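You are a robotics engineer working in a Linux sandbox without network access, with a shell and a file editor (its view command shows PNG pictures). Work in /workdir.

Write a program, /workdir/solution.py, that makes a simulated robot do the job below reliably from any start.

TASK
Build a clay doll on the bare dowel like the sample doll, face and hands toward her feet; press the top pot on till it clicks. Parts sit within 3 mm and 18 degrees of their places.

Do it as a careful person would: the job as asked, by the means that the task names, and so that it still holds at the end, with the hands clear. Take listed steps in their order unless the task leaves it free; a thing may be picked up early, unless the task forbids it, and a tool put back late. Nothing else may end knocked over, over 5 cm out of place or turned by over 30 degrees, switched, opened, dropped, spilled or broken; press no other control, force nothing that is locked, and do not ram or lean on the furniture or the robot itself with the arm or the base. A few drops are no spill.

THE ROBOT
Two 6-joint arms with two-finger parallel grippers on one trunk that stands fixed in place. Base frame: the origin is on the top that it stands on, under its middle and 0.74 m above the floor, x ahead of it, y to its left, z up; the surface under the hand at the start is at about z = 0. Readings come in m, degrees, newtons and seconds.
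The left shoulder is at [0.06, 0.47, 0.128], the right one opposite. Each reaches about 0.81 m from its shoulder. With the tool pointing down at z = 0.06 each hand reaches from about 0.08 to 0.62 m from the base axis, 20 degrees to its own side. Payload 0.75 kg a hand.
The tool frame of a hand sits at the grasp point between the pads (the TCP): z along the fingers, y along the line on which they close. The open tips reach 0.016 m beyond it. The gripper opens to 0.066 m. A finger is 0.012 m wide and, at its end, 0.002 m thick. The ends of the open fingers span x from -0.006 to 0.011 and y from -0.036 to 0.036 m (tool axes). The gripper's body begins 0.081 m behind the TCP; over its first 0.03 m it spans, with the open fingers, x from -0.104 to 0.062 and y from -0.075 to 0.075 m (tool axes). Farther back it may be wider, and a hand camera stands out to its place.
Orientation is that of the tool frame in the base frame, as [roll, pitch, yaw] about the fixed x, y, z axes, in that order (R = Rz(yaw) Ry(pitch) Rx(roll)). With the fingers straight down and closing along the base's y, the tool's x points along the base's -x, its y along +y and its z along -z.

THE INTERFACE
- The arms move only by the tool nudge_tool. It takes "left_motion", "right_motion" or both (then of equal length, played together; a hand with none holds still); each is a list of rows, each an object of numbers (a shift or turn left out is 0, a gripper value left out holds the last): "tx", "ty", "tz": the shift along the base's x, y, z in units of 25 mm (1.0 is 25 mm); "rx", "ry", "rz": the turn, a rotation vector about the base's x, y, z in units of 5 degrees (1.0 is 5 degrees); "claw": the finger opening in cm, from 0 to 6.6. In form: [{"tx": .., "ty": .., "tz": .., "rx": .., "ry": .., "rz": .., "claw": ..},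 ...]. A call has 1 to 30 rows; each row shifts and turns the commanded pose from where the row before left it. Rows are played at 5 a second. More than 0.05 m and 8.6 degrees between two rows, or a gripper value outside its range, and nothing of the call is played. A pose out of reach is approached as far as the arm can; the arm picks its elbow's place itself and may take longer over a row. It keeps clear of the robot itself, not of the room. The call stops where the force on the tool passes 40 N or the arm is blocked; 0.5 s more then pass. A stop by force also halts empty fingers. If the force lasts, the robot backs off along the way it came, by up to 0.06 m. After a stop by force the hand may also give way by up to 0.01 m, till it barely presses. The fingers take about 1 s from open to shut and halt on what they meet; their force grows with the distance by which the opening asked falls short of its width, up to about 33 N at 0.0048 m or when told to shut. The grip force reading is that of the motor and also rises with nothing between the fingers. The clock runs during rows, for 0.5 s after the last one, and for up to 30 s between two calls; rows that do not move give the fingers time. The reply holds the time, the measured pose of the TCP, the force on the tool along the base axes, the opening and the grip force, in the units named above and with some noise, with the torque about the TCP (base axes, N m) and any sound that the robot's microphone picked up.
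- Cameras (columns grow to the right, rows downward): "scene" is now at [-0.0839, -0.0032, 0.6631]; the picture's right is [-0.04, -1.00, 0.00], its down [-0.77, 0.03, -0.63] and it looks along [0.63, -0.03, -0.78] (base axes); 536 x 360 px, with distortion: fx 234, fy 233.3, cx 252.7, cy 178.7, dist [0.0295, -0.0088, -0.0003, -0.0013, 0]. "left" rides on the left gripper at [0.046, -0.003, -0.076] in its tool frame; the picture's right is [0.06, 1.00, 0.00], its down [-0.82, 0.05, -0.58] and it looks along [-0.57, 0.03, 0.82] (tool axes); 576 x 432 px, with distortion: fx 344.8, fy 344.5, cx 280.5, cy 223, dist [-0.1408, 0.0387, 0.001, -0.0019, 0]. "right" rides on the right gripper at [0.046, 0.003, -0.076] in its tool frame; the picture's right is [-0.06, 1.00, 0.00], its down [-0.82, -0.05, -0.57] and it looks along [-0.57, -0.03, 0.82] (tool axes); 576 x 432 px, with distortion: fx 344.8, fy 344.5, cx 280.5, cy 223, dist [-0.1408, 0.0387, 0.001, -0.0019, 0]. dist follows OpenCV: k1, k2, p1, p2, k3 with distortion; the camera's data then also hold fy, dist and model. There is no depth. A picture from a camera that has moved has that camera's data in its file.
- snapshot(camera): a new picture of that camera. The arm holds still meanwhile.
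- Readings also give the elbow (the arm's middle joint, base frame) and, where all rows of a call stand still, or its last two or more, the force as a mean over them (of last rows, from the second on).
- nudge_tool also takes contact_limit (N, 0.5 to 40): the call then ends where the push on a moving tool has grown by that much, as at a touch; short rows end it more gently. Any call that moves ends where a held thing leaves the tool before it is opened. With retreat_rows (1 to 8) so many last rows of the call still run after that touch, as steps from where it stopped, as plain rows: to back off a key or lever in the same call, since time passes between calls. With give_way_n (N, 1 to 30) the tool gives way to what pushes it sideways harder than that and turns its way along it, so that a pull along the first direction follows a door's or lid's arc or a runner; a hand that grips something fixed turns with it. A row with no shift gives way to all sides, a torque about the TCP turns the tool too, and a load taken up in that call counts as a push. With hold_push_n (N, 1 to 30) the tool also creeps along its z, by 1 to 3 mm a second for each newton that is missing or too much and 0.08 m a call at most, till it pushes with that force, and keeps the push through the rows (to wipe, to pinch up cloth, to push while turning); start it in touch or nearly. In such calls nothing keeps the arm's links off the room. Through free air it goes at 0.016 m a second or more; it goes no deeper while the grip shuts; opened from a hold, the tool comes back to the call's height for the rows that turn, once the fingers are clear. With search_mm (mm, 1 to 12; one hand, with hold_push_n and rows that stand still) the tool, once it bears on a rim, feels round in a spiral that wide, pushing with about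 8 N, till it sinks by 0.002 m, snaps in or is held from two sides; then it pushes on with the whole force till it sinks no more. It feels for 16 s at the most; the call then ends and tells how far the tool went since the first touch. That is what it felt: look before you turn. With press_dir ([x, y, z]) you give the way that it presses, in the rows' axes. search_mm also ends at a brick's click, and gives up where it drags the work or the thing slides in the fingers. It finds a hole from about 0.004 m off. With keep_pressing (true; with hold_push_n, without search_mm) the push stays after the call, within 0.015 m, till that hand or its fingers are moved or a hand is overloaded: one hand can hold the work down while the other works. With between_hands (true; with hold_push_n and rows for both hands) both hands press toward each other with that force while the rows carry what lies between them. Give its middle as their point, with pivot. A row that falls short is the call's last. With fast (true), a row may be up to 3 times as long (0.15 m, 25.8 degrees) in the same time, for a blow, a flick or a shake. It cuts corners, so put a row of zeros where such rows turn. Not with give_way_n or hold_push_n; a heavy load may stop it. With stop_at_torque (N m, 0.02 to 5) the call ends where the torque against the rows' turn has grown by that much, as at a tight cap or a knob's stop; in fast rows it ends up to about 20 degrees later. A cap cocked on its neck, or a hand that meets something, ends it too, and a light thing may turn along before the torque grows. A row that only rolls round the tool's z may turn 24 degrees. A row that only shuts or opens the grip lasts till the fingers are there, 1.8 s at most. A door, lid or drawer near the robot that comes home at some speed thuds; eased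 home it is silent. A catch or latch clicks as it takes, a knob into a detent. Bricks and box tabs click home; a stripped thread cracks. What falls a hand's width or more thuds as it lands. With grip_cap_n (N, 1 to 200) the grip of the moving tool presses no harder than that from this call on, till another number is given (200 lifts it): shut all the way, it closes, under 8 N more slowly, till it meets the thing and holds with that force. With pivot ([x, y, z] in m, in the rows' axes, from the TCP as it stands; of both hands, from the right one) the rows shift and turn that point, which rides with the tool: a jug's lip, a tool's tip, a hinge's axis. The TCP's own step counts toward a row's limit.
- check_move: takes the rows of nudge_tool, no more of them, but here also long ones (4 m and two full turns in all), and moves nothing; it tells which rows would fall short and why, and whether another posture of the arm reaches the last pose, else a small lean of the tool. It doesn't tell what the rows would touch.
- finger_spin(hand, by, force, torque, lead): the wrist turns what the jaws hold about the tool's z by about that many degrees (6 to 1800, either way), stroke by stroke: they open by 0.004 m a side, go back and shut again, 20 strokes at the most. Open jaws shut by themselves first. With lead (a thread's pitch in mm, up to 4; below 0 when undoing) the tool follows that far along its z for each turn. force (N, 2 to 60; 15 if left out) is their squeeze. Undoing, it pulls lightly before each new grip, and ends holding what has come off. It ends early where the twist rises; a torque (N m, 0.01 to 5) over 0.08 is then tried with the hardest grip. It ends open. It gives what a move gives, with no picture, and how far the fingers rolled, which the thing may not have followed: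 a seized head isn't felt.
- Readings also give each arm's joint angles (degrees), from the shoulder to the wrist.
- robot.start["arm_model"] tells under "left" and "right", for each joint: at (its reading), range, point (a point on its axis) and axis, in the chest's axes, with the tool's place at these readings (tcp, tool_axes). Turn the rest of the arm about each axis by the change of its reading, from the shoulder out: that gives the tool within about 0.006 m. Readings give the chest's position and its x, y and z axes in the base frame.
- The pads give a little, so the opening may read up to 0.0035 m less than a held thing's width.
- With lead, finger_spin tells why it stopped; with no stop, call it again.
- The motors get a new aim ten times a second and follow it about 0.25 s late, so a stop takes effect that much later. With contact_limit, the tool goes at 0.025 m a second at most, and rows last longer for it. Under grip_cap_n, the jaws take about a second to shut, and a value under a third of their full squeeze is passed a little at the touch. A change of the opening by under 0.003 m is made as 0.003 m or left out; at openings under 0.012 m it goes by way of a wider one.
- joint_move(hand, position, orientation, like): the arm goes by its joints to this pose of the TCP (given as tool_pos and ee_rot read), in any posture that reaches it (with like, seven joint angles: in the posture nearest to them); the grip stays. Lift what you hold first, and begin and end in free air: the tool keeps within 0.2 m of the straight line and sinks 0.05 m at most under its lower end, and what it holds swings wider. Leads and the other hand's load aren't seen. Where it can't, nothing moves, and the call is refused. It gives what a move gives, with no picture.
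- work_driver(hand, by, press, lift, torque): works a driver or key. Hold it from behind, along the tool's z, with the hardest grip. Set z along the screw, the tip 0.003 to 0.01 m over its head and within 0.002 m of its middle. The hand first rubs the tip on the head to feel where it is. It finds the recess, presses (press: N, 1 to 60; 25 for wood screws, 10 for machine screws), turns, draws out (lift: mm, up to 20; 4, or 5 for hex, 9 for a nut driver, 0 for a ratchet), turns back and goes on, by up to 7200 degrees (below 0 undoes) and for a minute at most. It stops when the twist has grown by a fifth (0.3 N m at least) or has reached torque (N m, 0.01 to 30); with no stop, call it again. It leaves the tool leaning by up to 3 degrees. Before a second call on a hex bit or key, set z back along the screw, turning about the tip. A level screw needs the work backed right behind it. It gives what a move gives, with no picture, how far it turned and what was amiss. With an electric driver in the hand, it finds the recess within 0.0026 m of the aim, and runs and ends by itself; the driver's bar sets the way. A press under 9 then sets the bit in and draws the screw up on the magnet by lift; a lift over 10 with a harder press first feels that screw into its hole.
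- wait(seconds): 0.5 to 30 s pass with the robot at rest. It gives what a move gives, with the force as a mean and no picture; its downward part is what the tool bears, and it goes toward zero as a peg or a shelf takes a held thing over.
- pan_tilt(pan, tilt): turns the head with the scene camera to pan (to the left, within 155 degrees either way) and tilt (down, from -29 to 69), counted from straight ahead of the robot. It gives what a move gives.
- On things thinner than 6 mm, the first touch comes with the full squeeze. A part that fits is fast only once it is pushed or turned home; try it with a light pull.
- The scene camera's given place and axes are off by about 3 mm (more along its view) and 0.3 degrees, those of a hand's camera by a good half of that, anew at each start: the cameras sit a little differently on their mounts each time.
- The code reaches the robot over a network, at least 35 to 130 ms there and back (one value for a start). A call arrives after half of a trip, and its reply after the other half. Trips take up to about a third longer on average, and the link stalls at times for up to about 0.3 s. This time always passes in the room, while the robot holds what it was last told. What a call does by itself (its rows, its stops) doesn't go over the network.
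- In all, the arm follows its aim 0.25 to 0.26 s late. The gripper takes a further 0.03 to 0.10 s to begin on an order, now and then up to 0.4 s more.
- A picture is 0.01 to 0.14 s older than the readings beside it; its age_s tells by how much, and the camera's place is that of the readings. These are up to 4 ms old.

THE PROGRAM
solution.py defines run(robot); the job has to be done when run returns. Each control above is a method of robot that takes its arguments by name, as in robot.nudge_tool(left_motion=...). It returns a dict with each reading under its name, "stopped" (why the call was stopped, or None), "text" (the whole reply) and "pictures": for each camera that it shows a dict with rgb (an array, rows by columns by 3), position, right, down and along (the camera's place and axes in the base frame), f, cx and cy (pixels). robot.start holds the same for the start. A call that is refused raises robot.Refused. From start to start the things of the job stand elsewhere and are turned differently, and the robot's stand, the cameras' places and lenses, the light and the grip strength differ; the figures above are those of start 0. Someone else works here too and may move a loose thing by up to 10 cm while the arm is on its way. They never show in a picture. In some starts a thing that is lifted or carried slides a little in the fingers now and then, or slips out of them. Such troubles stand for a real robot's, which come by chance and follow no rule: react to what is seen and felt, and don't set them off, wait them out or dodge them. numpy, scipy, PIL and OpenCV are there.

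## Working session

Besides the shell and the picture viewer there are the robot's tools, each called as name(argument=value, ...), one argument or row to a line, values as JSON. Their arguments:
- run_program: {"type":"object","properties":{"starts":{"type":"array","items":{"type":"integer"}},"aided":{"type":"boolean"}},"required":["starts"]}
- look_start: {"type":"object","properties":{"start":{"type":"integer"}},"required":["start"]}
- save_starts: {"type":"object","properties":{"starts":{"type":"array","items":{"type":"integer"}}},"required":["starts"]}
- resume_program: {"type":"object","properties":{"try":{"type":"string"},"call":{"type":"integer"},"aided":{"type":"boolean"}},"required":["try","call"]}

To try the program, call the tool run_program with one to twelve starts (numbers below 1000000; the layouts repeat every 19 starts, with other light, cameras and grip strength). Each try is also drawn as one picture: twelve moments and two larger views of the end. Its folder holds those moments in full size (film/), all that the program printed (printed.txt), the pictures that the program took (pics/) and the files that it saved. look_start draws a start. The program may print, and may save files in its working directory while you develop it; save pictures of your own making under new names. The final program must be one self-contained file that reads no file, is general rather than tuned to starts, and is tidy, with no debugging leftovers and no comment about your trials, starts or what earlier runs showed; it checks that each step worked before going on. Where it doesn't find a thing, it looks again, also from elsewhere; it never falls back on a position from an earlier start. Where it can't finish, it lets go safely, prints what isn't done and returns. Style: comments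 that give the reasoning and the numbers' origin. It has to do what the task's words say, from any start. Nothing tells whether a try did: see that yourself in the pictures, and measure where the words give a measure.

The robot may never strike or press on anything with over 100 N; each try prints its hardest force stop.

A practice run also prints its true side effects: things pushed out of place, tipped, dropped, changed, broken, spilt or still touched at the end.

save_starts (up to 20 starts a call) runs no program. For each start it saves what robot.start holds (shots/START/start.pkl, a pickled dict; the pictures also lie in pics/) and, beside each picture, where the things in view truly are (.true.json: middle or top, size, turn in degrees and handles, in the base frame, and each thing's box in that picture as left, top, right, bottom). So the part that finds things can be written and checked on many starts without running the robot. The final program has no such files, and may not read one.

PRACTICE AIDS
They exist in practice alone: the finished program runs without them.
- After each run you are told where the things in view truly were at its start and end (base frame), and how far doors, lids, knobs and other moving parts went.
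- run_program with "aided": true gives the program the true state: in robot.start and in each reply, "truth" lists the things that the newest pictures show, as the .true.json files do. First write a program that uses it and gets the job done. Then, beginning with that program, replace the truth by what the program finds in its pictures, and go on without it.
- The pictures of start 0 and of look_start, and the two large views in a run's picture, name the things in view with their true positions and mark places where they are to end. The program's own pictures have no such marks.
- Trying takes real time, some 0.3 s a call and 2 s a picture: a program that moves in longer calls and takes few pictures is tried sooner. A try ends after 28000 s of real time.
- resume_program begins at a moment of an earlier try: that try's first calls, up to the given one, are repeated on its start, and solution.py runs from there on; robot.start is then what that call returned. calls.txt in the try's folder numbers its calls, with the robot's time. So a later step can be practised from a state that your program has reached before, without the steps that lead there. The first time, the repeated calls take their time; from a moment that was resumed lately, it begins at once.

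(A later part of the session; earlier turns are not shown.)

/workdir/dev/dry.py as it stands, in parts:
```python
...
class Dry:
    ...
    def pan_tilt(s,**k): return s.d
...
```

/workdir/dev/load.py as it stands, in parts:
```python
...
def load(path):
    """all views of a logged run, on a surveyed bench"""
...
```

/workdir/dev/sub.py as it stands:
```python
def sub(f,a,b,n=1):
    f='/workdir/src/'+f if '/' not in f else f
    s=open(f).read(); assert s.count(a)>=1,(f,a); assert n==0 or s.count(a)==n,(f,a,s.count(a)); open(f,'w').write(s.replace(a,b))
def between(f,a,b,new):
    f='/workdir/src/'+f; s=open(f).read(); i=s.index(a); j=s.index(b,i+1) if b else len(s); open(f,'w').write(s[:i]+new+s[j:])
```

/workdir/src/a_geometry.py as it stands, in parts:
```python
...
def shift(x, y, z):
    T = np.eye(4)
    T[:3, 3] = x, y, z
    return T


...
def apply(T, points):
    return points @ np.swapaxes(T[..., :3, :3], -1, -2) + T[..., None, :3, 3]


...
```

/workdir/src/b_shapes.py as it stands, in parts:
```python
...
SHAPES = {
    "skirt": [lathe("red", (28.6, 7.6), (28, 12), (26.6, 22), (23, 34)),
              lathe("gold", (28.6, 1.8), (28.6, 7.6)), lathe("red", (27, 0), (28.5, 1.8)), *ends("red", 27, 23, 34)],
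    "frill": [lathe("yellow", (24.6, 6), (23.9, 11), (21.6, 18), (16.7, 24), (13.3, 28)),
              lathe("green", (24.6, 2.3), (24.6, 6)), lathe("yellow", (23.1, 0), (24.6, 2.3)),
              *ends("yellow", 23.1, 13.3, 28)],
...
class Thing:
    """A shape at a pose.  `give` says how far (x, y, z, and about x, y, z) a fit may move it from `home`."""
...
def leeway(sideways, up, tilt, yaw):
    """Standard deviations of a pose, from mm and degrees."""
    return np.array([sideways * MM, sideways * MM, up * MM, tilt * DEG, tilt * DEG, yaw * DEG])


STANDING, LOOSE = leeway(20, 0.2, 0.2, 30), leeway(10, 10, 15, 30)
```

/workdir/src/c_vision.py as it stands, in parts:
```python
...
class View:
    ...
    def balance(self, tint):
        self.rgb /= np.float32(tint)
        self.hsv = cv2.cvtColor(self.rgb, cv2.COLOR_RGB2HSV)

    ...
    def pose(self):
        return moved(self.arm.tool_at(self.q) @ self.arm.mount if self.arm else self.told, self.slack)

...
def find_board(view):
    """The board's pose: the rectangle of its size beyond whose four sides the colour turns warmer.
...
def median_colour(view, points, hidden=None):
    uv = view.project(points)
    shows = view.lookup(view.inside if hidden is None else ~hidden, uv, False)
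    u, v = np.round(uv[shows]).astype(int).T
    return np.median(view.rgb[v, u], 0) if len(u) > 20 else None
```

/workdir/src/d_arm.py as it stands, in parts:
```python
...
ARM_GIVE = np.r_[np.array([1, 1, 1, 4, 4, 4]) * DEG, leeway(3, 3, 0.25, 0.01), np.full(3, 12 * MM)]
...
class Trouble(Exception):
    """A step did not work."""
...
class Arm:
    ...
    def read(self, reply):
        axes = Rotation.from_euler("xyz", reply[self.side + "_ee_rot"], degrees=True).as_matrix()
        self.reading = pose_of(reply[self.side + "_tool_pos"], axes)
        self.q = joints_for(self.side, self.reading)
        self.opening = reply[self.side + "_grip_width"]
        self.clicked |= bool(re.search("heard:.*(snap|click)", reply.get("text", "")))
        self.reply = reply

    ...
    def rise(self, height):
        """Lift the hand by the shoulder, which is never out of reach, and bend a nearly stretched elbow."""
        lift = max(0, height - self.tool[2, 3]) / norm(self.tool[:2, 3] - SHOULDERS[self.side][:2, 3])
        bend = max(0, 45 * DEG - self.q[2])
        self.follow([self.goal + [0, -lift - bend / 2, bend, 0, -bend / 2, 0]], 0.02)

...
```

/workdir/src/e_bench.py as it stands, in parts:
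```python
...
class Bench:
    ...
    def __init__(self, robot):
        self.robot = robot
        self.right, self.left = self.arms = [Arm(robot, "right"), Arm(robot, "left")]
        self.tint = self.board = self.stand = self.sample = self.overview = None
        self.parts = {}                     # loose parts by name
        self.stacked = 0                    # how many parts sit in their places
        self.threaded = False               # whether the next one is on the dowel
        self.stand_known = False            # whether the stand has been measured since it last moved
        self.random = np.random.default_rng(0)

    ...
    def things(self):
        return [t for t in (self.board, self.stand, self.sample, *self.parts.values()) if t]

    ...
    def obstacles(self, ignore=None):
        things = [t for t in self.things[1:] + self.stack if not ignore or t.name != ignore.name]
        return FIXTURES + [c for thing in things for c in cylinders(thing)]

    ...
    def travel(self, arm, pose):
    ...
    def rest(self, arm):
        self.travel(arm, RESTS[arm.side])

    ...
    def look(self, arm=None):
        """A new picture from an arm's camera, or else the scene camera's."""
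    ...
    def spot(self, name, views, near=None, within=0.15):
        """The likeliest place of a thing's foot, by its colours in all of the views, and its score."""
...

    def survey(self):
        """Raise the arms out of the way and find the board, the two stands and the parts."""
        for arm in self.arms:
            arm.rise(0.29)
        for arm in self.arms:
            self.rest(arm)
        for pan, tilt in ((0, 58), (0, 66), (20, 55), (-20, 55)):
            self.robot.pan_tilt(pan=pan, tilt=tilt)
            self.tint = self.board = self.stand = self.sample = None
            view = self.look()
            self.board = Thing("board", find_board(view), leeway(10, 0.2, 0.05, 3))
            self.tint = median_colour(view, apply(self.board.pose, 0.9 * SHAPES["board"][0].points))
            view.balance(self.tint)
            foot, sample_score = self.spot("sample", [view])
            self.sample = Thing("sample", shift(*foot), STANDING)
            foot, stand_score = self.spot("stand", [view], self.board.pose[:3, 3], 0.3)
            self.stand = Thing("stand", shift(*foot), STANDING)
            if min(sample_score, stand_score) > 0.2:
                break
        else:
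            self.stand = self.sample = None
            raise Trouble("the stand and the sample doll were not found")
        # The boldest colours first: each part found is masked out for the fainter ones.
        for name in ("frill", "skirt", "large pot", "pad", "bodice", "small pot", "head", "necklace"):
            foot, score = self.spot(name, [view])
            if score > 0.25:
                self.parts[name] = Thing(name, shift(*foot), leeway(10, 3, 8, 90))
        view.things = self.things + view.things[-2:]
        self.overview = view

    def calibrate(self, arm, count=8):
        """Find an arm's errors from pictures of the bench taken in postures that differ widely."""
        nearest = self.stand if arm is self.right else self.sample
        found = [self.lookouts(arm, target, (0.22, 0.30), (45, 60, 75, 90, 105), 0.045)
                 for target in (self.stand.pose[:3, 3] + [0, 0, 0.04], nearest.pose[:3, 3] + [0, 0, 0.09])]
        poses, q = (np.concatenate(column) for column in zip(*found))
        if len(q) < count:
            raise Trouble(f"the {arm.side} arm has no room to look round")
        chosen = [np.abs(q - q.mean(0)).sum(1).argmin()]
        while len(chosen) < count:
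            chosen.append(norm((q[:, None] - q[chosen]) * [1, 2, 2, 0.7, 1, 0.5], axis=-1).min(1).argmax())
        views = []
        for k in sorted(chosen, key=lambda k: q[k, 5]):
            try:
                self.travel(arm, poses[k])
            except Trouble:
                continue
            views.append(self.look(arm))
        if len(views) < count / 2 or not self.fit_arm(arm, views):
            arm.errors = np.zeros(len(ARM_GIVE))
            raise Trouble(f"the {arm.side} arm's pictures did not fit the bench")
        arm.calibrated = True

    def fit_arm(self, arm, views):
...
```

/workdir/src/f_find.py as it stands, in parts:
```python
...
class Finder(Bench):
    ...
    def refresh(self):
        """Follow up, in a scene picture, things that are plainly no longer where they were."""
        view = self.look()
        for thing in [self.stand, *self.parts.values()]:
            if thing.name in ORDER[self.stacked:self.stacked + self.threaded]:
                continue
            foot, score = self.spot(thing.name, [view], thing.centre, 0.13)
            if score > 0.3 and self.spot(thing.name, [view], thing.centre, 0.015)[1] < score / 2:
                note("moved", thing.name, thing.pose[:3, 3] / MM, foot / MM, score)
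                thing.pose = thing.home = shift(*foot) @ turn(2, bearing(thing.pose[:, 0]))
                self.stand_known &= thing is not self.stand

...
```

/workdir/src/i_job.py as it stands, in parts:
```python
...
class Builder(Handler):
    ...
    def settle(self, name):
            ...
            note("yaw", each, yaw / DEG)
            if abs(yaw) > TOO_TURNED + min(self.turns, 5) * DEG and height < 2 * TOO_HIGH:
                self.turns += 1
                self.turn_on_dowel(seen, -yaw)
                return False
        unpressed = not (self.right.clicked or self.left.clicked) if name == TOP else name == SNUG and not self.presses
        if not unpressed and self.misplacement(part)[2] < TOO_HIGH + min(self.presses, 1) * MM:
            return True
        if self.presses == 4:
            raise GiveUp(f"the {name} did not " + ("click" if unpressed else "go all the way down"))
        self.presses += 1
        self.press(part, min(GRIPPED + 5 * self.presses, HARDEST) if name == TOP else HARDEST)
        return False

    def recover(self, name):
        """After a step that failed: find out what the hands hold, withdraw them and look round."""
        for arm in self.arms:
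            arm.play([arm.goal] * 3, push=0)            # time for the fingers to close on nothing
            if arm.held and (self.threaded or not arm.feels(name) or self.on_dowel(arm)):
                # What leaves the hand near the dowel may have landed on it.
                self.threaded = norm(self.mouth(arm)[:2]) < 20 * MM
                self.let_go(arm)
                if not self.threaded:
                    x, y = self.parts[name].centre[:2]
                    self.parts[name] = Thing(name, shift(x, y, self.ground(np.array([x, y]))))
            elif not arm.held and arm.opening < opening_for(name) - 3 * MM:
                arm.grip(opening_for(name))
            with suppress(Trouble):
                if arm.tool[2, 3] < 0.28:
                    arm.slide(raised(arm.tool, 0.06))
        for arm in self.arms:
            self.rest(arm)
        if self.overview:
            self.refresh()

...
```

```bash
cd /workdir; cat > /tmp/t7.py <<'E'
import pickle,sys,numpy as np
for run in sys.argv[1:]:
    L=pickle.load(open(f'runs/{run}/log.pkl','rb')); N=open(f'runs/{run}/notes.txt').read().split('\n')
    k0=[int(l.split()[0]) for l in N if 'centred small' in l][-1]; print(run)
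    for k in range(k0,len(L)):
        d=L[k][2]; T={t['name']:t for t in d.get('truth') or []}
        if 'heard' in d.get('text',''): print(k,d['text'][d['text'].index('heard'):][:80].replace('\n',' '))
        if 'small water pot' in T: print(k,[(n[:5],T[n]['centre'],T[n]['tilt']) for n in('small water pot','large water pot') if n in T])
E
python3 /tmp/t7.py 026_start0 026_start4 026_start5 | cut -c1-150; cat runs/026_start0/printed.txt | tail -3
```

```text
026_start0
547 [('small', [0.339, 0.031, 0.239], 0), ('large', [0.338, 0.03, 0.193], 0)]
548 [('small', [0.338, 0.031, 0.231], 0), ('large', [0.338, 0.03, 0.193], 0)]
549 [('small', [0.338, 0.031, 0.231], 1), ('large', [0.338, 0.03, 0.193], 0)]
550 [('small', [0.338, 0.031, 0.231], 1), ('large', [0.338, 0.03, 0.193], 0)]
551 [('small', [0.337, 0.028, 0.229], 0), ('large', [0.337, 0.029, 0.193], 0)]
552 [('small', [0.337, 0.028, 0.229], 0), ('large', [0.337, 0.029, 0.193], 0)]
553 [('small', [0.338, 0.029, 0.229], 0), ('large', [0.338, 0.03, 0.193], 0)]
554 [('small', [0.338, 0.029, 0.229], 0), ('large', [0.338, 0.03, 0.193], 0)]
555 [('small', [0.338, 0.03, 0.224], 0), ('large', [0.338, 0.03, 0.193], 0)]
556 [('small', [0.338, 0.03, 0.224], 0), ('large', [0.338, 0.03, 0.193], 0)]
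557 [('small', [0.34, 0.034, 0.224], 0), ('large', [0.34, 0.033, 0.194], 1)]
558 [('small', [0.34, 0.033, 0.224], 0), ('large', [0.34, 0.033, 0.193], 1)]
559 [('small', [0.338, 0.031, 0.223], 1), ('large', [0.338, 0.03, 0.193], 0)]
560 [('small', [0.338, 0.031, 0.223], 1), ('large', [0.338, 0.03, 0.193], 0)]
561 [('small', [0.338, 0.031, 0.223], 1), ('large', [0.338, 0.03, 0.193], 0)]
562 [('small', [0.338, 0.031, 0.223], 1), ('large', [0.338, 0.03, 0.193], 0)]
563 [('small', [0.337, 0.029, 0.224], 0), ('large', [0.337, 0.03, 0.193], 0)]
564 [('small', [0.337, 0.029, 0.224], 0), ('large', [0.338, 0.03, 0.193], 0)]
565 [('small', [0.337, 0.028, 0.224], 0), ('large', [0.337, 0.029, 0.193], 0)]
566 [('small', [0.337, 0.029, 0.224], 0), ('large', [0.337, 0.029, 0.193], 0)]
567 [('small', [0.337, 0.029, 0.223], 0), ('large', [0.338, 0.03, 0.193], 0)]
568 [('small', [0.337, 0.029, 0.223], 0), ('large', [0.338, 0.03, 0.193], 0)]
569 [('small', [0.337, 0.029, 0.223], 0), ('large', [0.337, 0.03, 0.193], 0)]
570 [('small', [0.337, 0.029, 0.223], 0), ('large', [0.338, 0.03, 0.193], 0)]
571 [('small', [0.337, 0.029, 0.224], 1), ('large', [0.337, 0.029, 0.193], 0)]
572 [('small', [0.338, 0.03, 0.224], 0), ('large', [0.338, 0.03, 0.193], 0)]
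573 [('small', [0.338, 0.03, 0.224], 0), ('large', [0.338, 0.03, 0.193], 0)]
574 [('small', [0.338, 0.03, 0.224], 0), ('large', [0.338, 0.03, 0.193], 0)]
575 [('small', [0.338, 0.03, 0.224], 0), ('large', [0.338, 0.03, 0.193], 0)]
576 [('small', [0.338, 0.03, 0.224], 0), ('large', [0.338, 0.03, 0.193], 0)]
577 [('small', [0.338, 0.03, 0.224], 0), ('large', [0.338, 0.03, 0.193], 0)]
578 [('small', [0.338, 0.03, 0.224], 0), ('large', [0.338, 0.03, 0.193], 0)]
579 [('small', [0.338, 0.03, 0.224], 0), ('large', [0.338, 0.03, 0.193], 0)]
580 [('small', [0.338, 0.03, 0.224], 0), ('large', [0.338, 0.03, 0.193], 0)]
581 [('small', [0.338, 0.03, 0.224], 0), ('large', [0.338, 0.03, 0.193], 0)]
582 [('small', [0.338, 0.03, 0.224], 0), ('large', [0.338, 0.03, 0.193], 0)]
583 [('small', [0.338, 0.03, 0.224], 0), ('large', [0.338, 0.03, 0.193], 0)]
584 [('small', [0.338, 0.03, 0.224], 0), ('large', [0.338, 0.03, 0.193], 0)]
585 [('small', [0.338, 0.03, 0.224], 0), ('large', [0.338, 0.03, 0.193], 0)]
586 [('small', [0.338, 0.03, 0.224], 0), ('large', [0.338, 0.03, 0.193], 0)]
587 [('small', [0.338, 0.029, 0.224], 7), ('large', [0.338, 0.03, 0.193], 0)]
588 [('small', [0.338, 0.029, 0.224], 7), ('large', [0.338, 0.03, 0.193], 0)]
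589 [('small', [0.338, 0.029, 0.224], 7), ('large', [0.338, 0.03, 0.193], 0)]
590 [('small', [0.338, 0.029, 0.224], 7), ('large', [0.338, 0.029, 0.193], 0)]
591 [('small', [0.338, 0.027, 0.225], 8), ('large', [0.337, 0.028, 0.193], 0)]
592 [('small', [0.338, 0.029, 0.224], 8), ('large', [0.338, 0.029, 0.193], 0)]
593 [('small', [0.339, 0.029, 0.224], 7), ('large', [0.338, 0.03, 0.193], 0)]
594 [('small', [0.339, 0.029, 0.224], 7), ('large', [0.338, 0.029, 0.193], 0)]
595 [('small', [0.338, 0.029, 0.223], 8), ('large', [0.338, 0.029, 0.193], 0)]
596 [('small', [0.339, 0.029, 0.223], 9), ('large', [0.338, 0.029, 0.193], 0)]
597 [('small', [0.338, 0.029, 0.223], 8), ('large', [0.338, 0.029, 0.193], 0)]
598 [('small', [0.338, 0.029, 0.222], 8), ('large', [0.338, 0.029, 0.193], 1)]
599 [('small', [0.338, 0.029, 0.222], 8), ('large', [0.338, 0.029, 0.193], 1)]
600 [('small', [0.338, 0.029, 0.222], 8), ('large', [0.337, 0.029, 0.193], 1)]
601 [('small', [0.338, 0.029, 0.222], 8), ('large', [0.338, 0.029, 0.193], 1)]
602 [('small', [0.338, 0.029, 0.222], 8), ('large', [0.338, 0.029, 0.193], 1)]
603 [('small', [0.338, 0.029, 0.222], 8), ('large', [0.338, 0.029, 0.193], 1)]
604 [('small', [0.338, 0.029, 0.222], 8), ('large', [0.338, 0.029, 0.193], 1)]
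605 [('small', [0.338, 0.029, 0.222], 8), ('large', [0.338, 0.029, 0.193], 1)]
606 [('small', [0.339, 0.029, 0.222], 8), ('large', [0.338, 0.03, 0.193], 1)]
607 [('small', [0.338, 0.029, 0.222], 7), ('large', [0.338, 0.03, 0.193], 1)]
608 [('small', [0.338, 0.029, 0.222], 7), ('large', [0.338, 0.03, 0.193], 1)]
609 [('small', [0.338, 0.029, 0.222], 7), ('large', [0.338, 0.03, 0.193], 1)]
610 [('small', [0.338, 0.029, 0.222], 7), ('large', [0.338, 0.03, 0.193], 1)]
611 [('small', [0.338, 0.029, 0.222], 7), ('large', [0.338, 0.03, 0.193], 1)]
612 [('small', [0.338, 0.029, 0.222], 7), ('large', [0.338, 0.03, 0.193], 1)]
613 [('small', [0.338, 0.029, 0.222], 7), ('large', [0.338, 0.03, 0.193], 1)]
614 [('small', [0.338, 0.029, 0.222], 7), ('large', [0.338, 0.03, 0.193], 1)]
615 [('small', [0.338, 0.029, 0.222], 7), ('large', [0.338, 0.03, 0.193], 1)]
616 [('small', [0.338, 0.029, 0.222], 7), ('large', [0.338, 0.03, 0.193], 1)]
617 [('small', [0.338, 0.029, 0.222], 7), ('large', [0.338, 0.03, 0.193], 1)]
618 [('small', [0.338, 0.029, 0.222], 7), ('large', [0.338, 0.03, 0.193], 1)]
619 [('small', [0.338, 0.029, 0.222], 7), ('large', [0.338, 0.03, 0.193], 1)]
620 heard: snap
620 [('small', [0.337, 0.03, 0.222], 0), ('large', [0.338, 0.03, 0.193], 1)]
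621 [('small', [0.337, 0.03, 0.222], 0), ('large', [0.338, 0.03, 0.193], 1)]
622 [('small', [0.337, 0.029, 0.222], 0), ('large', [0.337, 0.029, 0.193], 1)]
623 [('small', [0.338, 0.03, 0.222], 0), ('large', [0.338, 0.029, 0.193], 1)]
624 [('small', [0.338, 0.03, 0.222], 0), ('large', [0.338, 0.03, 0.193], 1)]
625 [('small', [0.338, 0.03, 0.222], 0), ('large', [0.338, 0.03, 0.193], 1)]
626 [('small', [0.338, 0.03, 0.222], 0), ('large', [0.338, 0.03, 0.193], 1)]
627 [('small', [0.338, 0.03, 0.222], 0), ('large', [0.338, 0.03, 0.193], 1)]
628 [('small', [0.338, 0.03, 0.222], 0), ('large', [0.338, 0.03, 0.193], 1)]
629 [('small', [0.338, 0.03, 0.222], 0), ('large', [0.338, 0.03, 0.193], 1)]
630 [('small', [0.338, 0.03, 0.222], 0), ('large', [0.338, 0.03, 0.193], 1)]
631 [('small', [0.338, 0.03, 0.222], 0), ('large', [0.338, 0.03, 0.193], 1)]
632 [('small', [0.338, 0.03, 0.222], 0), ('large', [0.338, 0.03, 0.193], 1)]
633 [('small', [0.338, 0.03, 0.222], 0), ('large', [0.338, 0.03, 0.193], 1)]
026_start4
526 [('small', [0.341, 0.032, 0.236], 1), ('large', [0.341, 0.031, 0.193], 0)]
527 [('small', [0.341, 0.032, 0.231], 1), ('large', [0.341, 0.031, 0.193], 0)]
528 [('small', [0.341, 0.03, 0.229], 1), ('large', [0.341, 0.031, 0.193], 0)]
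529 [('small', [0.341, 0.03, 0.229], 1), ('large', [0.341, 0.031, 0.193], 0)]
530 [('small', [0.341, 0.031, 0.225], 0), ('large', [0.341, 0.031, 0.193], 0)]
531 [('small', [0.341, 0.031, 0.225], 0), ('large', [0.341, 0.031, 0.193], 0)]
532 [('small', [0.341, 0.031, 0.224], 0), ('large', [0.341, 0.031, 0.193], 0)]
533 [('small', [0.341, 0.031, 0.223], 1), ('large', [0.341, 0.031, 0.193], 0)]
534 [('small', [0.341, 0.03, 0.223], 0), ('large', [0.341, 0.03, 0.193], 0)]
535 [('small', [0.341, 0.029, 0.224], 0), ('large', [0.341, 0.03, 0.193], 0)]
536 [('small', [0.341, 0.029, 0.224], 0), ('large', [0.341, 0.03, 0.193], 0)]
537 [('small', [0.341, 0.03, 0.223], 0), ('large', [0.341, 0.031, 0.193], 0)]
538 [('small', [0.341, 0.03, 0.223], 0), ('large', [0.341, 0.031, 0.193], 0)]
539 [('small', [0.341, 0.03, 0.223], 0), ('large', [0.341, 0.031, 0.193], 0)]
540 [('small', [0.341, 0.03, 0.223], 0), ('large', [0.341, 0.031, 0.193], 0)]
541 [('small', [0.341, 0.03, 0.223], 0), ('large', [0.341, 0.031, 0.193], 0)]
542 [('small', [0.341, 0.03, 0.223], 0), ('large', [0.341, 0.03, 0.193], 0)]
543 [('small', [0.341, 0.03, 0.223], 0), ('large', [0.341, 0.03, 0.193], 0)]
544 [('small', [0.341, 0.03, 0.223], 0), ('large', [0.341, 0.031, 0.193], 0)]
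545 [('small', [0.341, 0.03, 0.223], 0), ('large', [0.341, 0.03, 0.193], 0)]
546 [('small', [0.341, 0.03, 0.223], 1), ('large', [0.341, 0.03, 0.193], 0)]
547 [('small', [0.342, 0.031, 0.225], 1), ('large', [0.341, 0.031, 0.193], 0)]
548 [('small', [0.341, 0.03, 0.224], 0), ('large', [0.341, 0.03, 0.193], 0)]
549 [('small', [0.341, 0.03, 0.224], 0), ('large', [0.341, 0.03, 0.193], 0)]
550 [('small', [0.341, 0.03, 0.224], 0), ('large', [0.341, 0.03, 0.193], 0)]
551 [('small', [0.341, 0.03, 0.224], 0), ('large', [0.341, 0.03, 0.193], 0)]
552 [('small', [0.341, 0.03, 0.224], 0), ('large', [0.341, 0.03, 0.193], 0)]
553 [('small', [0.341, 0.03, 0.224], 0), ('large', [0.341, 0.03, 0.193], 0)]
554 [('small', [0.341, 0.03, 0.224], 0), ('large', [0.341, 0.03, 0.193], 0)]
555 [('small', [0.341, 0.03, 0.224], 0), ('large', [0.341, 0.03, 0.193], 0)]
556 [('small', [0.341, 0.03, 0.224], 0), ('large', [0.341, 0.03, 0.193], 0)]
557 [('small', [0.341, 0.03, 0.224], 0), ('large', [0.341, 0.03, 0.193], 0)]
558 [('small', [0.341, 0.03, 0.224], 0), ('large', [0.341, 0.03, 0.193], 0)]
559 [('small', [0.341, 0.03, 0.224], 0), ('large', [0.341, 0.03, 0.193], 0)]
560 [('small', [0.341, 0.03, 0.224], 0), ('large', [0.341, 0.03, 0.193], 0)]
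561 [('small', [0.341, 0.03, 0.224], 0), ('large', [0.341, 0.03, 0.193], 0)]
562 [('small', [0.341, 0.03, 0.224], 0), ('large', [0.341, 0.03, 0.193], 0)]
563 [('small', [0.341, 0.03, 0.224], 0), ('large', [0.341, 0.03, 0.193], 0)]
564 [('small', [0.341, 0.03, 0.223], 0), ('large', [0.341, 0.03, 0.193], 0)]
565 [('small', [0.34, 0.028, 0.224], 1), ('large', [0.34, 0.029, 0.193], 1)]
566 [('small', [0.341, 0.03, 0.223], 0), ('large', [0.341, 0.03, 0.193], 0)]
567 [('small', [0.341, 0.031, 0.224], 1), ('large', [0.341, 0.031, 0.193], 0)]
568 [('small', [0.341, 0.032, 0.224], 3), ('large', [0.341, 0.031, 0.193], 0)]
569 [('small', [0.342, 0.033, 0.224], 4), ('large', [0.342, 0.031, 0.193], 0)]
570 [('small', [0.341, 0.032, 0.223], 5), ('large', [0.341, 0.031, 0.193], 0)]
571 [('small', [0.342, 0.033, 0.224], 7), ('large', [0.342, 0.032, 0.193], 0)]
572 [('small', [0.341, 0.032, 0.223], 8), ('large', [0.341, 0.031, 0.193], 0)]
573 [('small', [0.341, 0.032, 0.223], 8), ('large', [0.341, 0.031, 0.193], 0)]
574 [('small', [0.341, 0.032, 0.223], 8), ('large', [0.341, 0.031, 0.193], 0)]
575 [('small', [0.341, 0.032, 0.223], 8), ('large', [0.341, 0.031, 0.193], 0)]
576 [('small', [0.34, 0.031, 0.223], 8), ('large', [0.341, 0.031, 0.193], 0)]
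577 [('small', [0.341, 0.032, 0.223], 8), ('large', [0.341, 0.031, 0.193], 0)]
578 [('small', [0.341, 0.031, 0.223], 8), ('large', [0.341, 0.031, 0.193], 0)]
579 [('small', [0.341, 0.032, 0.223], 8), ('large', [0.342, 0.031, 0.193], 0)]
580 [('small', [0.341, 0.032, 0.222], 7), ('large', [0.342, 0.031, 0.193], 1)]
581 [('small', [0.343, 0.033, 0.222], 7), ('large', [0.343, 0.032, 0.193], 1)]
582 heard: snap
582 [('small', [0.342, 0.031, 0.222], 0), ('large', [0.342, 0.031, 0.193], 0)]
583 [('small', [0.342, 0.031, 0.222], 0), ('large', [0.342, 0.031, 0.193], 0)]
584 [('small', [0.342, 0.031, 0.222], 0), ('large', [0.342, 0.031, 0.193], 0)]
585 [('small', [0.342, 0.031, 0.222], 0), ('large', [0.342, 0.031, 0.193], 0)]
586 [('small', [0.342, 0.031, 0.222], 0), ('large', [0.342, 0.031, 0.193], 0)]
587 [('small', [0.342, 0.031, 0.222], 0), ('large', [0.342, 0.031, 0.193], 0)]
588 [('small', [0.342, 0.031, 0.222], 0), ('large', [0.342, 0.031, 0.193], 0)]
589 [('small', [0.342, 0.031, 0.222], 0), ('large', [0.342, 0.031, 0.193], 0)]
590 [('small', [0.342, 0.031, 0.222], 0), ('large', [0.342, 0.031, 0.193], 0)]
026_start5
542 [('small', [0.186, 0.037, 0.239], 0), ('large', [0.185, 0.036, 0.193], 1)]
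543 [('small', [0.186, 0.037, 0.232], 0), ('large', [0.185, 0.036, 0.193], 1)]
544 [('small', [0.185, 0.036, 0.229], 0), ('large', [0.185, 0.036, 0.193], 1)]
545 [('small', [0.185, 0.036, 0.229], 0), ('large', [0.185, 0.036, 0.193], 1)]
546 [('small', [0.185, 0.036, 0.229], 0), ('large', [0.185, 0.036, 0.193], 1)]
547 [('small', [0.185, 0.036, 0.229], 0), ('large', [0.185, 0.036, 0.193], 1)]
548 [('small', [0.185, 0.036, 0.229], 0), ('large', [0.185, 0.036, 0.193], 1)]
549 [('small', [0.185, 0.036, 0.229], 0), ('large', [0.185, 0.036, 0.193], 1)]
550 [('small', [0.185, 0.036, 0.225], 1), ('large', [0.185, 0.036, 0.193], 1)]
551 [('small', [0.185, 0.036, 0.225], 1), ('large', [0.185, 0.036, 0.193], 1)]
552 [('small', [0.186, 0.039, 0.224], 0), ('large', [0.186, 0.038, 0.193], 2)]
553 [('small', [0.186, 0.039, 0.224], 0), ('large', [0.186, 0.038, 0.193], 2)]
554 [('small', [0.185, 0.037, 0.223], 0), ('large', [0.185, 0.037, 0.193], 1)]
555 [('small', [0.185, 0.037, 0.223], 0), ('large', [0.185, 0.037, 0.193], 1)]
556 [('small', [0.185, 0.037, 0.223], 0), ('large', [0.185, 0.037, 0.193], 1)]
557 [('small', [0.185, 0.037, 0.223], 0), ('large', [0.185, 0.037, 0.193], 1)]
558 [('small', [0.185, 0.037, 0.223], 0), ('large', [0.185, 0.037, 0.193], 1)]
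559 [('small', [0.186, 0.037, 0.223], 0), ('large', [0.185, 0.037, 0.193], 1)]
560 [('small', [0.186, 0.037, 0.223], 0), ('large', [0.185, 0.037, 0.193], 1)]
561 [('small', [0.186, 0.037, 0.223], 0), ('large', [0.186, 0.037, 0.193], 1)]
562 [('small', [0.186, 0.037, 0.223], 0), ('large', [0.186, 0.037, 0.193], 1)]
563 [('small', [0.186, 0.037, 0.223], 0), ('large', [0.185, 0.037, 0.193], 1)]
564 [('small', [0.186, 0.038, 0.224], 1), ('large', [0.186, 0.038, 0.193], 1)]
565 [('small', [0.185, 0.037, 0.224], 0), ('large', [0.185, 0.037, 0.193], 1)]
566 [('small', [0.185, 0.037, 0.224], 0), ('large', [0.185, 0.037, 0.193], 1)]
567 [('small', [0.185, 0.037, 0.224], 0), ('large', [0.185, 0.037, 0.193], 1)]
568 [('small', [0.185, 0.037, 0.224], 0), ('large', [0.185, 0.037, 0.193], 1)]
569 [('small', [0.185, 0.037, 0.224], 0), ('large', [0.185, 0.037, 0.193], 1)]
570 [('small', [0.185, 0.037, 0.224], 0), ('large', [0.185, 0.037, 0.193], 1)]
571 [('small', [0.185, 0.037, 0.224], 0), ('large', [0.185, 0.037, 0.193], 1)]
572 [('small', [0.185, 0.037, 0.224], 0), ('large', [0.185, 0.037, 0.193], 1)]
573 [('small', [0.185, 0.037, 0.224], 0), ('large', [0.185, 0.037, 0.193], 1)]
574 [('small', [0.185, 0.037, 0.224], 0), ('large', [0.185, 0.037, 0.193], 1)]
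575 [('small', [0.185, 0.037, 0.224], 0), ('large', [0.185, 0.037, 0.193], 1)]
576 [('small', [0.185, 0.037, 0.224], 0), ('large', [0.185, 0.037, 0.193], 1)]
577 [('small', [0.185, 0.037, 0.224], 0), ('large', [0.185, 0.037, 0.193], 1)]
578 [('small', [0.185, 0.037, 0.224], 0), ('large', [0.185, 0.037, 0.193], 1)]
579 [('small', [0.185, 0.037, 0.224], 0), ('large', [0.185, 0.037, 0.193], 1)]
580 [('small', [0.185, 0.037, 0.223], 0), ('large', [0.185, 0.037, 0.193], 1)]
581 [('small', [0.185, 0.035, 0.224], 1), ('large', [0.185, 0.036, 0.193], 0)]
582 [('small', [0.185, 0.036, 0.223], 0), ('large', [0.185, 0.037, 0.193], 1)]
583 [('small', [0.185, 0.038, 0.224], 0), ('large', [0.186, 0.037, 0.193], 1)]
584 [('small', [0.186, 0.041, 0.224], 1), ('large', [0.186, 0.04, 0.193], 2)]
585 [('small', [0.186, 0.039, 0.224], 1), ('large', [0.186, 0.039, 0.193], 1)]
586 [('small', [0.186, 0.04, 0.224], 1), ('large', [0.186, 0.039, 0.193], 1)]
587 [('small', [0.187, 0.041, 0.224], 1), ('large', [0.186, 0.04, 0.193], 1)]
588 [('small', [0.187, 0.04, 0.224], 1), ('large', [0.186, 0.039, 0.193], 1)]
589 [('small', [0.186, 0.039, 0.223], 1), ('large', [0.186, 0.038, 0.193], 1)]
590 heard: snap
590 [('small', [0.186, 0.04, 0.223], 2), ('large', [0.186, 0.04, 0.193], 1)]
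591 [('small', [0.185, 0.038, 0.222], 0), ('large', [0.186, 0.038, 0.193], 1)]
592 [('small', [0.185, 0.038, 0.222], 0), ('large', [0.186, 0.038, 0.193], 1)]
593 [('small', [0.185, 0.038, 0.222], 0), ('large', [0.186, 0.038, 0.193], 1)]
594 [('small', [0.185, 0.038, 0.222], 0), ('large', [0.186, 0.038, 0.193], 1)]
595 [('small', [0.185, 0.038, 0.222], 0), ('large', [0.186, 0.038, 0.193], 1)]
596 [('small', [0.185, 0.038, 0.222], 0), ('large', [0.186, 0.038, 0.193], 1)]
597 [('small', [0.185, 0.038, 0.222], 0), ('large', [0.186, 0.038, 0.193], 1)]
598 [('small', [0.185, 0.038, 0.222], 0), ('large', [0.186, 0.038, 0.193], 1)]
599 [('small', [0.185, 0.038, 0.222], 0), ('large', [0.186, 0.038, 0.193], 1)]
600 [('small', [0.185, 0.038, 0.222], 0), ('large', [0.186, 0.038, 0.193], 1)]
601 [('small', [0.185, 0.038, 0.222], 0), ('large', [0.186, 0.038, 0.193], 1)]
602 [('small', [0.185, 0.038, 0.222], 0), ('large', [0.186, 0.038, 0.193], 1)]
Trying again, since no free way for the left arm.
The doll is built, and the top pot has clicked.
calls 634 cpu 80
```

```bash
cd /workdir; cat > /tmp/e.py <<'E'
exec(open('dev/sub.py').read())
between('e_bench.py',"    def survey(self):","        # The boldest colours first",'''    def survey(self):
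        """Raise the arms out of the way and find the board, the two stands and the parts."""
        self.tint = self.board = self.stand = self.sample = None
        self.parts = {}
        for arm in self.arms:
            arm.rise(0.29)
        for arm in self.arms:
            self.rest(arm)
        self.robot.pan_tilt(**self.gazes[0])
        self.gazes.append(self.gazes.pop(0))            # a second survey looks from another angle
        view = self.look()
        self.board = Thing("board", find_board(view), leeway(10, 0.2, 0.05, 3))
        self.tint = median_colour(view, apply(self.board.pose, 0.9 * SHAPES["board"][0].points))
        view.balance(self.tint)
        foot, sample_score = self.spot("sample", [view])
        self.sample = Thing("sample", shift(*foot), STANDING)
        foot, stand_score = self.spot("stand", [view], self.board.pose[:3, 3], 0.3)
        if min(sample_score, stand_score) < 0.2:
            raise Trouble("the stand and the sample doll were not found")
        self.stand = Thing("stand", shift(*foot), STANDING)
''')
sub('e_bench.py',"        self.random = np","        self.gazes = [{\"pan\": pan, \"tilt\": tilt} for pan, tilt in ((0, 58), (0, 66), (20, 55), (-20, 55))]\n        self.random = np")
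sub('e_bench.py',"things = [t for t in self.things[1:] + self.stack if not ignore or t.name != ignore.name]","things = [t for t in self.things[1:] + self.stack if not ignore or t.name != ignore.name]")
sub('e_bench.py','''        if len(q) < count:
            raise Trouble(f"the {arm.side} arm has no room to look round")
        chosen = [np.abs(q - q.mean(0)).sum(1).argmin()]
        while len(chosen) < count:''','''        chosen = [np.abs(q - q.mean(0)).sum(1).argmin()] if len(q) else []
        while len(chosen) < min(count, len(q)):''')
sub('e_bench.py','''            try:
                self.travel(arm, poses[k])
            except Trouble:
                continue
            views.append(self.look(arm))
''','''            with suppress(Trouble):
                self.travel(arm, poses[k])
                views.append(self.look(arm))
''')
sub('e_bench.py','''            arm.errors = np.zeros(len(ARM_GIVE))
            raise''','''            arm.errors = np.zeros(len(ARM_GIVE))
            if not self.right.calibrated:   # then the survey itself is in doubt
                self.overview = None
            raise''')
sub('f_find.py',"for thing in [self.stand, *self.parts.values()]:","for thing in self.things[1:]:")
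sub('i_job.py',"if self.presses == 4:","if self.presses == 6:")
E
python3 /tmp/e.py; dev/build.sh
```

```text
built
```

run_program(
  starts=[1,6,8,10,11,12,13,14,17,18],
  aided=true,
)

```text
start 1: the program ran to its end; ended at 795 s after 524 calls; force stops 0; side effects: none; picture: runs/028_start1/film.png
truly, at the start (base frame, m): doll skirt middle [0.397, -0.115, 0.022], turned 69.0 degrees; doll frill middle [0.357, 0.232, 0.023], turned 121.0 degrees; doll bodice middle [0.365, -0.199, 0.027], turned 116.0 degrees; doll necklace middle [0.155, 0.007, 0.005], turned -85.0 degrees; doll head middle [0.262, 0.128, 0.027], turned 33.0 degrees; pot pad middle [0.405, 0.042, 0.005], turned -69.0 degrees; large water pot middle [0.343, 0.008, 0.025], turned -77.0 degrees; small water pot middle [0.086, -0.277, 0.013], turned -113.0 degrees; sample doll middle [0.237, 0.265, 0.122], turned 90.0 degrees; doll stand middle [0.235, 0.03, 0.115], turned 90.0 degrees; narrow project board middle [0.275, 0.03, 0.005], turned 90.0 degrees
truly, at the end (base frame, m): doll skirt middle [0.239, 0.031, 0.042], turned 108.0 degrees; doll frill middle [0.238, 0.031, 0.073], turned -108.0 degrees; doll bodice middle [0.245, 0.031, 0.105], turned 89.0 degrees; doll necklace middle [0.239, 0.031, 0.127], turned -10.0 degrees; doll head middle [0.232, 0.031, 0.15], turned 91.0 degrees; large water pot middle [0.238, 0.031, 0.193], turned -104.0 degrees; small water pot middle [0.238, 0.031, 0.222], turned 139.0 degrees; sample doll middle [0.238, 0.265, 0.122], turned 90.0 degrees
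The doll is built, and the top pot has clicked.
calls 525 cpu 70

start 6: the program ran to its end; ended at 418 s after 235 calls; force stops 0; side effects: none; picture: runs/028_start6/film.png
truly, at the start (base frame, m): doll skirt middle [0.242, -0.253, 0.017], turned 13.0 degrees; doll frill middle [0.46, 0.204, 0.023], turned -123.0 degrees; doll bodice middle [0.499, -0.206, 0.02], turned -54.0 degrees; doll necklace middle [0.427, 0.0, 0.014], turned -74.0 degrees; doll head middle [0.5, -0.095, 0.018], turned -15.0 degrees; pot pad middle [0.521, -0.01, 0.005], turned 102.0 degrees; large water pot middle [0.351, -0.074, 0.025], turned -53.0 degrees; small water pot middle [0.346, -0.218, 0.022], turned -2.0 degrees; doll stand middle [0.335, 0.03, 0.115], turned 90.0 degrees; narrow project board middle [0.375, 0.03, 0.005], turned 90.0 degrees; sample doll middle [0.338, 0.265, 0.122], turned 90.0 degrees
truly, at the end (base frame, m): doll skirt middle [0.337, 0.029, 0.042], turned 16.0 degrees; doll frill middle [0.337, 0.029, 0.073], turned -14.0 degrees; doll bodice middle [0.499, -0.206, 0.02], turned -54.0 degrees; doll necklace middle [0.427, 0.0, 0.014], turned -74.0 degrees; doll head middle [0.5, -0.095, 0.018], turned -15.0 degrees; pot pad middle [0.521, -0.01, 0.005], turned 102.0 degrees; large water pot middle [0.351, -0.074, 0.025], turned -53.0 degrees; small water pot middle [0.346, -0.218, 0.022], turned -2.0 degrees; sample doll middle [0.338, 0.265, 0.122], turned 90.0 degrees
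Trying again, since no way to grip the bodice.
Trying again, since no way to grip the bodice.
Trying again, since no way to grip the bodice.
Trying again, since no way to grip the bodice.
Trying again, since no way to grip the bodice.
Trying again, since no way to grip the bodice.
Trying again, since no way to grip the bodice.
Trying again, since no way to grip the bodice.
Trying again, since no way to grip the bodice.
Stopped, since no way to grip the bodice. Not in place: bodice, necklace, head, pad, large pot, small pot.
calls 236 cpu 53

start 8: the program ran to its end; ended at 1028 s after 662 calls; force stops 0; side effects: none; picture: runs/028_start8/film.png
truly, at the start (base frame, m): doll skirt middle [0.134, -0.14, 0.026], turned -173.0 degrees; doll frill middle [0.362, 0.112, 0.014], turned 47.0 degrees; doll bodice middle [0.022, -0.157, 0.018], turned -57.0 degrees; doll necklace middle [0.294, -0.05, 0.014], turned 180.0 degrees; doll head middle [0.253, 0.119, 0.027], turned -98.0 degrees; pot pad middle [0.373, -0.042, 0.005], turned -138.0 degrees; large water pot middle [0.085, 0.015, 0.016], turned -102.0 degrees; small water pot middle [0.251, -0.243, 0.022], turned 20.0 degrees; narrow project board middle [0.225, 0.03, 0.005], turned 90.0 degrees; doll stand middle [0.185, 0.03, 0.115], turned 90.0 degrees; sample doll middle [0.188, 0.265, 0.122], turned 90.0 degrees
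truly, at the end (base frame, m): doll skirt middle [0.183, 0.03, 0.042], turned -167.0 degrees; doll frill middle [0.183, 0.03, 0.073], turned -27.0 degrees; doll bodice middle [0.19, 0.03, 0.105], turned 91.0 degrees; doll necklace middle [0.183, 0.03, 0.127], turned -145.0 degrees; doll head middle [0.177, 0.029, 0.15], turned 92.0 degrees; large water pot middle [0.184, 0.03, 0.193], turned -145.0 degrees; small water pot middle [0.184, 0.03, 0.222], turned -56.0 degrees; sample doll middle [0.188, 0.265, 0.122], turned 90.0 degrees
Trying again, since the fingers missed the large pot.
Trying again, since the fingers missed the large pot.
Trying again, since the right arm was stopped: row 1 steps farther than a row can; nothing moved.
The doll is built, and the top pot has clicked.
calls 663 cpu 81

start 10: the program ran to its end; ended at 1169 s after 778 calls; force stops 0; side effects: none; picture: runs/028_start10/film.png
truly, at the start (base frame, m): doll skirt middle [0.525, 0.081, 0.017], turned 115.0 degrees; doll frill middle [0.35, 0.13, 0.023], turned -156.0 degrees; doll bodice middle [0.211, -0.113, 0.018], turned 97.0 degrees; doll necklace middle [0.433, 0.008, 0.014], turned 108.0 degrees; doll head middle [0.443, -0.085, 0.027], turned 0.0 degrees; pot pad middle [0.437, 0.115, 0.014], turned -135.0 degrees; large water pot middle [0.365, -0.076, 0.025], turned 29.0 degrees; small water pot middle [0.502, -0.267, 0.013], turned -81.0 degrees; doll stand middle [0.335, 0.03, 0.115], turned 90.0 degrees; narrow project board middle [0.375, 0.03, 0.005], turned 90.0 degrees; sample doll middle [0.338, 0.265, 0.122], turned 90.0 degrees
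truly, at the end (base frame, m): doll skirt middle [0.335, 0.029, 0.042], turned 44.0 degrees; doll frill middle [0.335, 0.029, 0.073], turned -146.0 degrees; doll bodice middle [0.342, 0.029, 0.105], turned 90.0 degrees; doll necklace middle [0.335, 0.03, 0.127], turned 85.0 degrees; doll head middle [0.329, 0.03, 0.15], turned 85.0 degrees; pot pad middle [0.335, 0.03, 0.172], turned 137.0 degrees; large water pot middle [0.336, 0.031, 0.227], turned 76.0 degrees; small water pot middle [0.502, -0.267, 0.013], turned -81.0 degrees; sample doll middle [0.337, 0.264, 0.122], turned 90.0 degrees
Stopped, since the large pot did not go all the way down. Not in place: large pot, small pot.
calls 779 cpu 91

start 11: the program ran to its end; ended at 857 s after 564 calls; force stops 0; side effects: none; picture: runs/028_start11/film.png
truly, at the start (base frame, m): doll skirt middle [0.37, -0.029, 0.017], turned -58.0 degrees; doll frill middle [0.295, 0.111, 0.023], turned -170.0 degrees; doll bodice middle [0.306, -0.222, 0.027], turned -1.0 degrees; doll necklace middle [0.275, -0.07, 0.014], turned 90.0 degrees; doll head middle [0.294, 0.216, 0.027], turned -90.0 degrees; pot pad middle [0.08, 0.047, 0.005], turned 6.0 degrees; large water pot middle [0.215, -0.069, 0.025], turned 36.0 degrees; small water pot middle [0.313, -0.116, 0.022], turned -90.0 degrees; sample doll middle [0.188, 0.265, 0.122], turned 90.0 degrees; narrow project board middle [0.225, 0.03, 0.005], turned 90.0 degrees; doll stand middle [0.185, 0.03, 0.115], turned 90.0 degrees
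truly, at the end (base frame, m): doll skirt middle [0.185, 0.033, 0.042], turned -151.0 degrees; doll frill middle [0.186, 0.033, 0.073], turned -173.0 degrees; doll bodice middle [0.192, 0.033, 0.105], turned 90.0 degrees; doll head middle [0.179, 0.033, 0.15], turned 91.0 degrees; pot pad middle [0.186, 0.033, 0.172], turned -38.0 degrees; large water pot middle [0.186, 0.033, 0.193], turned 96.0 degrees; small water pot middle [0.186, 0.032, 0.222], turned 148.0 degrees; sample doll middle [0.188, 0.265, 0.122], turned 90.0 degrees
Trying again, since the fingers missed the pad.
The doll is built, and the top pot has clicked.
calls 565 cpu 74

start 12: the program ran to its end; ended at 838 s after 558 calls; force stops 0; side effects: none; picture: runs/028_start12/film.png
truly, at the start (base frame, m): doll skirt middle [0.372, -0.257, 0.017], turned -21.0 degrees; doll frill middle [0.201, 0.066, 0.023], turned 65.0 degrees; doll bodice middle [0.145, -0.266, 0.027], turned -113.0 degrees; doll necklace middle [0.106, -0.059, 0.005], turned 113.0 degrees; doll head middle [0.306, -0.059, 0.027], turned 135.0 degrees; pot pad middle [0.246, -0.215, 0.014], turned -32.0 degrees; large water pot middle [0.164, -0.16, 0.025], turned 33.0 degrees; small water pot middle [0.131, -0.357, 0.022], turned -106.0 degrees; sample doll middle [0.188, 0.165, 0.122], turned 90.0 degrees
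truly, at the end (base frame, m): doll skirt middle [0.184, -0.068, 0.042], turned -143.0 degrees; doll frill middle [0.184, -0.068, 0.073], turned -45.0 degrees; doll bodice middle [0.19, -0.067, 0.105], turned 96.0 degrees; doll head middle [0.178, -0.068, 0.15], turned 96.0 degrees; large water pot middle [0.184, -0.068, 0.193], turned 58.0 degrees; small water pot middle [0.131, -0.357, 0.022], turned -106.0 degrees; sample doll middle [0.188, 0.165, 0.122], turned 90.0 degrees
Trying again, since the fingers missed the small pot.
Trying again, since the right arm was stopped: row 1 steps farther than a row can; nothing moved.
Trying again, since the fingers missed the small pot.
Trying again, since the right arm was stopped: row 1 steps farther than a row can; nothing moved.
Trying again, since the fingers missed the small pot.
Trying again, since the right arm was stopped: row 1 steps farther than a row can; nothing moved.
Trying again, since the fingers missed the small pot.
Trying again, since the right arm was stopped: row 1 steps farther than a row can; nothing moved.
Trying again, since the fingers missed the small pot.
Stopped, since the right arm was stopped: row 1 steps farther than a row can; nothing moved. Not in place: small pot.
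calls 559 cpu 65

start 13: the program ran to its end; ended at 818 s after 553 calls; force stops 0; side effects: none; picture: runs/028_start13/film.png
truly, at the start (base frame, m): doll skirt middle [0.161, -0.16, 0.022], turned -74.0 degrees; doll frill middle [0.418, -0.036, 0.014], turned 33.0 degrees; doll bodice middle [0.36, -0.321, 0.027], turned -33.0 degrees; doll necklace middle [0.158, -0.088, 0.005], turned 50.0 degrees; doll head middle [0.43, 0.155, 0.018], turned 3.0 degrees; pot pad middle [0.418, -0.154, 0.005], turned 114.0 degrees; large water pot middle [0.268, -0.109, 0.025], turned 146.0 degrees; small water pot middle [0.089, -0.213, 0.013], turned 136.0 degrees; doll stand middle [0.235, -0.02, 0.115], turned 90.0 degrees; narrow project board middle [0.275, -0.02, 0.005], turned 90.0 degrees; sample doll middle [0.238, 0.215, 0.122], turned 90.0 degrees
truly, at the end (base frame, m): doll skirt middle [0.236, -0.019, 0.042], turned 163.0 degrees; doll frill middle [0.236, -0.02, 0.073], turned -68.0 degrees; doll bodice middle [0.242, -0.02, 0.105], turned 95.0 degrees; doll head middle [0.23, -0.02, 0.15], turned 92.0 degrees; pot pad middle [0.236, -0.02, 0.172], turned -145.0 degrees; large water pot middle [0.236, -0.019, 0.193], turned 123.0 degrees; small water pot middle [0.236, -0.02, 0.222], turned 5.0 degrees; sample doll middle [0.238, 0.215, 0.122], turned 90.0 degrees
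The doll is built, and the top pot has clicked.
calls 554 cpu 67

start 14: the program ran to its end; ended at 882 s after 608 calls; force stops 0; side effects: none; picture: runs/028_start14/film.png
truly, at the start (base frame, m): doll skirt middle [0.459, -0.239, 0.017], turned 105.0 degrees; doll frill middle [0.413, 0.102, 0.023], turned -152.0 degrees; doll bodice middle [0.475, -0.111, 0.018], turned -101.0 degrees; doll necklace middle [0.401, 0.009, 0.014], turned -77.0 degrees; doll head middle [0.219, 0.131, 0.018], turned -100.0 degrees; pot pad middle [0.285, -0.183, 0.014], turned -97.0 degrees; large water pot middle [0.212, -0.13, 0.019], turned 124.0 degrees; small water pot middle [0.465, -0.02, 0.013], turned -165.0 degrees; doll stand middle [0.285, -0.02, 0.115], turned 90.0 degrees; narrow project board middle [0.325, -0.02, 0.005], turned 90.0 degrees; sample doll middle [0.288, 0.215, 0.122], turned 90.0 degrees
truly, at the end (base frame, m): doll skirt middle [0.285, -0.02, 0.042], turned -10.0 degrees; doll frill middle [0.285, -0.02, 0.073], turned -63.0 degrees; doll bodice middle [0.291, -0.02, 0.105], turned 90.0 degrees; doll necklace middle [0.285, -0.02, 0.127], turned -118.0 degrees; doll head middle [0.278, -0.019, 0.15], turned 91.0 degrees; large water pot middle [0.285, -0.019, 0.193], turned 147.0 degrees; small water pot middle [0.285, -0.02, 0.222], turned -125.0 degrees; sample doll middle [0.288, 0.215, 0.122], turned 90.0 degrees
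The doll is built, and the top pot has clicked.
calls 609 cpu 75

start 17: the program ran to its end; ended at 783 s after 538 calls; force stops 0; side effects: none; picture: runs/028_start17/film.png
truly, at the start (base frame, m): doll skirt middle [0.442, -0.148, 0.022], turned 47.0 degrees; doll frill middle [0.353, 0.123, 0.023], turned -149.0 degrees; doll bodice middle [0.281, -0.2, 0.027], turned -35.0 degrees; doll necklace middle [0.331, -0.106, 0.014], turned -2.0 degrees; doll head middle [0.47, 0.097, 0.018], turned 34.0 degrees; pot pad middle [0.092, -0.12, 0.005], turned 86.0 degrees; large water pot middle [0.397, -0.045, 0.025], turned -87.0 degrees; small water pot middle [0.469, -0.04, 0.013], turned 113.0 degrees; sample doll middle [0.288, 0.215, 0.122], turned 90.0 degrees; doll stand middle [0.285, -0.02, 0.115], turned 90.0 degrees; narrow project board middle [0.325, -0.02, 0.005], turned 90.0 degrees
truly, at the end (base frame, m): doll skirt middle [0.286, -0.031, 0.042], turned 68.0 degrees; doll frill middle [0.285, -0.032, 0.073], turned 131.0 degrees; doll bodice middle [0.292, -0.03, 0.105], turned 104.0 degrees; doll necklace middle [0.286, -0.032, 0.127], turned -16.0 degrees; doll head middle [0.279, -0.034, 0.15], turned 106.0 degrees; large water pot middle [0.285, -0.031, 0.193], turned -100.0 degrees; small water pot middle [0.285, -0.031, 0.222], turned 155.0 degrees; sample doll middle [0.288, 0.215, 0.122], turned 90.0 degrees
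The doll is built, and the top pot has clicked.
calls 539 cpu 67

start 18: the program ran to its end; ended at 991 s after 633 calls; force stops 0; side effects: none; picture: runs/028_start18/film.png
truly, at the start (base frame, m): doll skirt middle [0.365, -0.207, 0.017], turned 171.0 degrees; doll frill middle [0.164, 0.092, 0.023], turned -41.0 degrees; doll bodice middle [0.14, -0.303, 0.027], turned -40.0 degrees; doll necklace middle [0.283, 0.011, 0.014], turned -99.0 degrees; doll head middle [0.048, -0.111, 0.018], turned -87.0 degrees; pot pad middle [0.386, -0.051, 0.005], turned -118.0 degrees; large water pot middle [0.219, -0.113, 0.025], turned 164.0 degrees; small water pot middle [0.365, -0.108, 0.013], turned -105.0 degrees; sample doll middle [0.187, 0.215, 0.122], turned 90.0 degrees
truly, at the end (base frame, m): doll skirt middle [0.186, -0.019, 0.042], turned 66.0 degrees; doll frill middle [0.186, -0.02, 0.073], turned -70.0 degrees; doll bodice middle [0.192, -0.019, 0.105], turned 96.0 degrees; doll head middle [0.179, -0.02, 0.15], turned 92.0 degrees; pot pad middle [0.186, -0.02, 0.172], turned -38.0 degrees; large water pot middle [0.186, -0.019, 0.193], turned 137.0 degrees; small water pot middle [0.186, -0.019, 0.222], turned -16.0 degrees; sample doll middle [0.188, 0.215, 0.122], turned 90.0 degrees
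The doll is built, and the top pot has clicked.
calls 634 cpu 83
```

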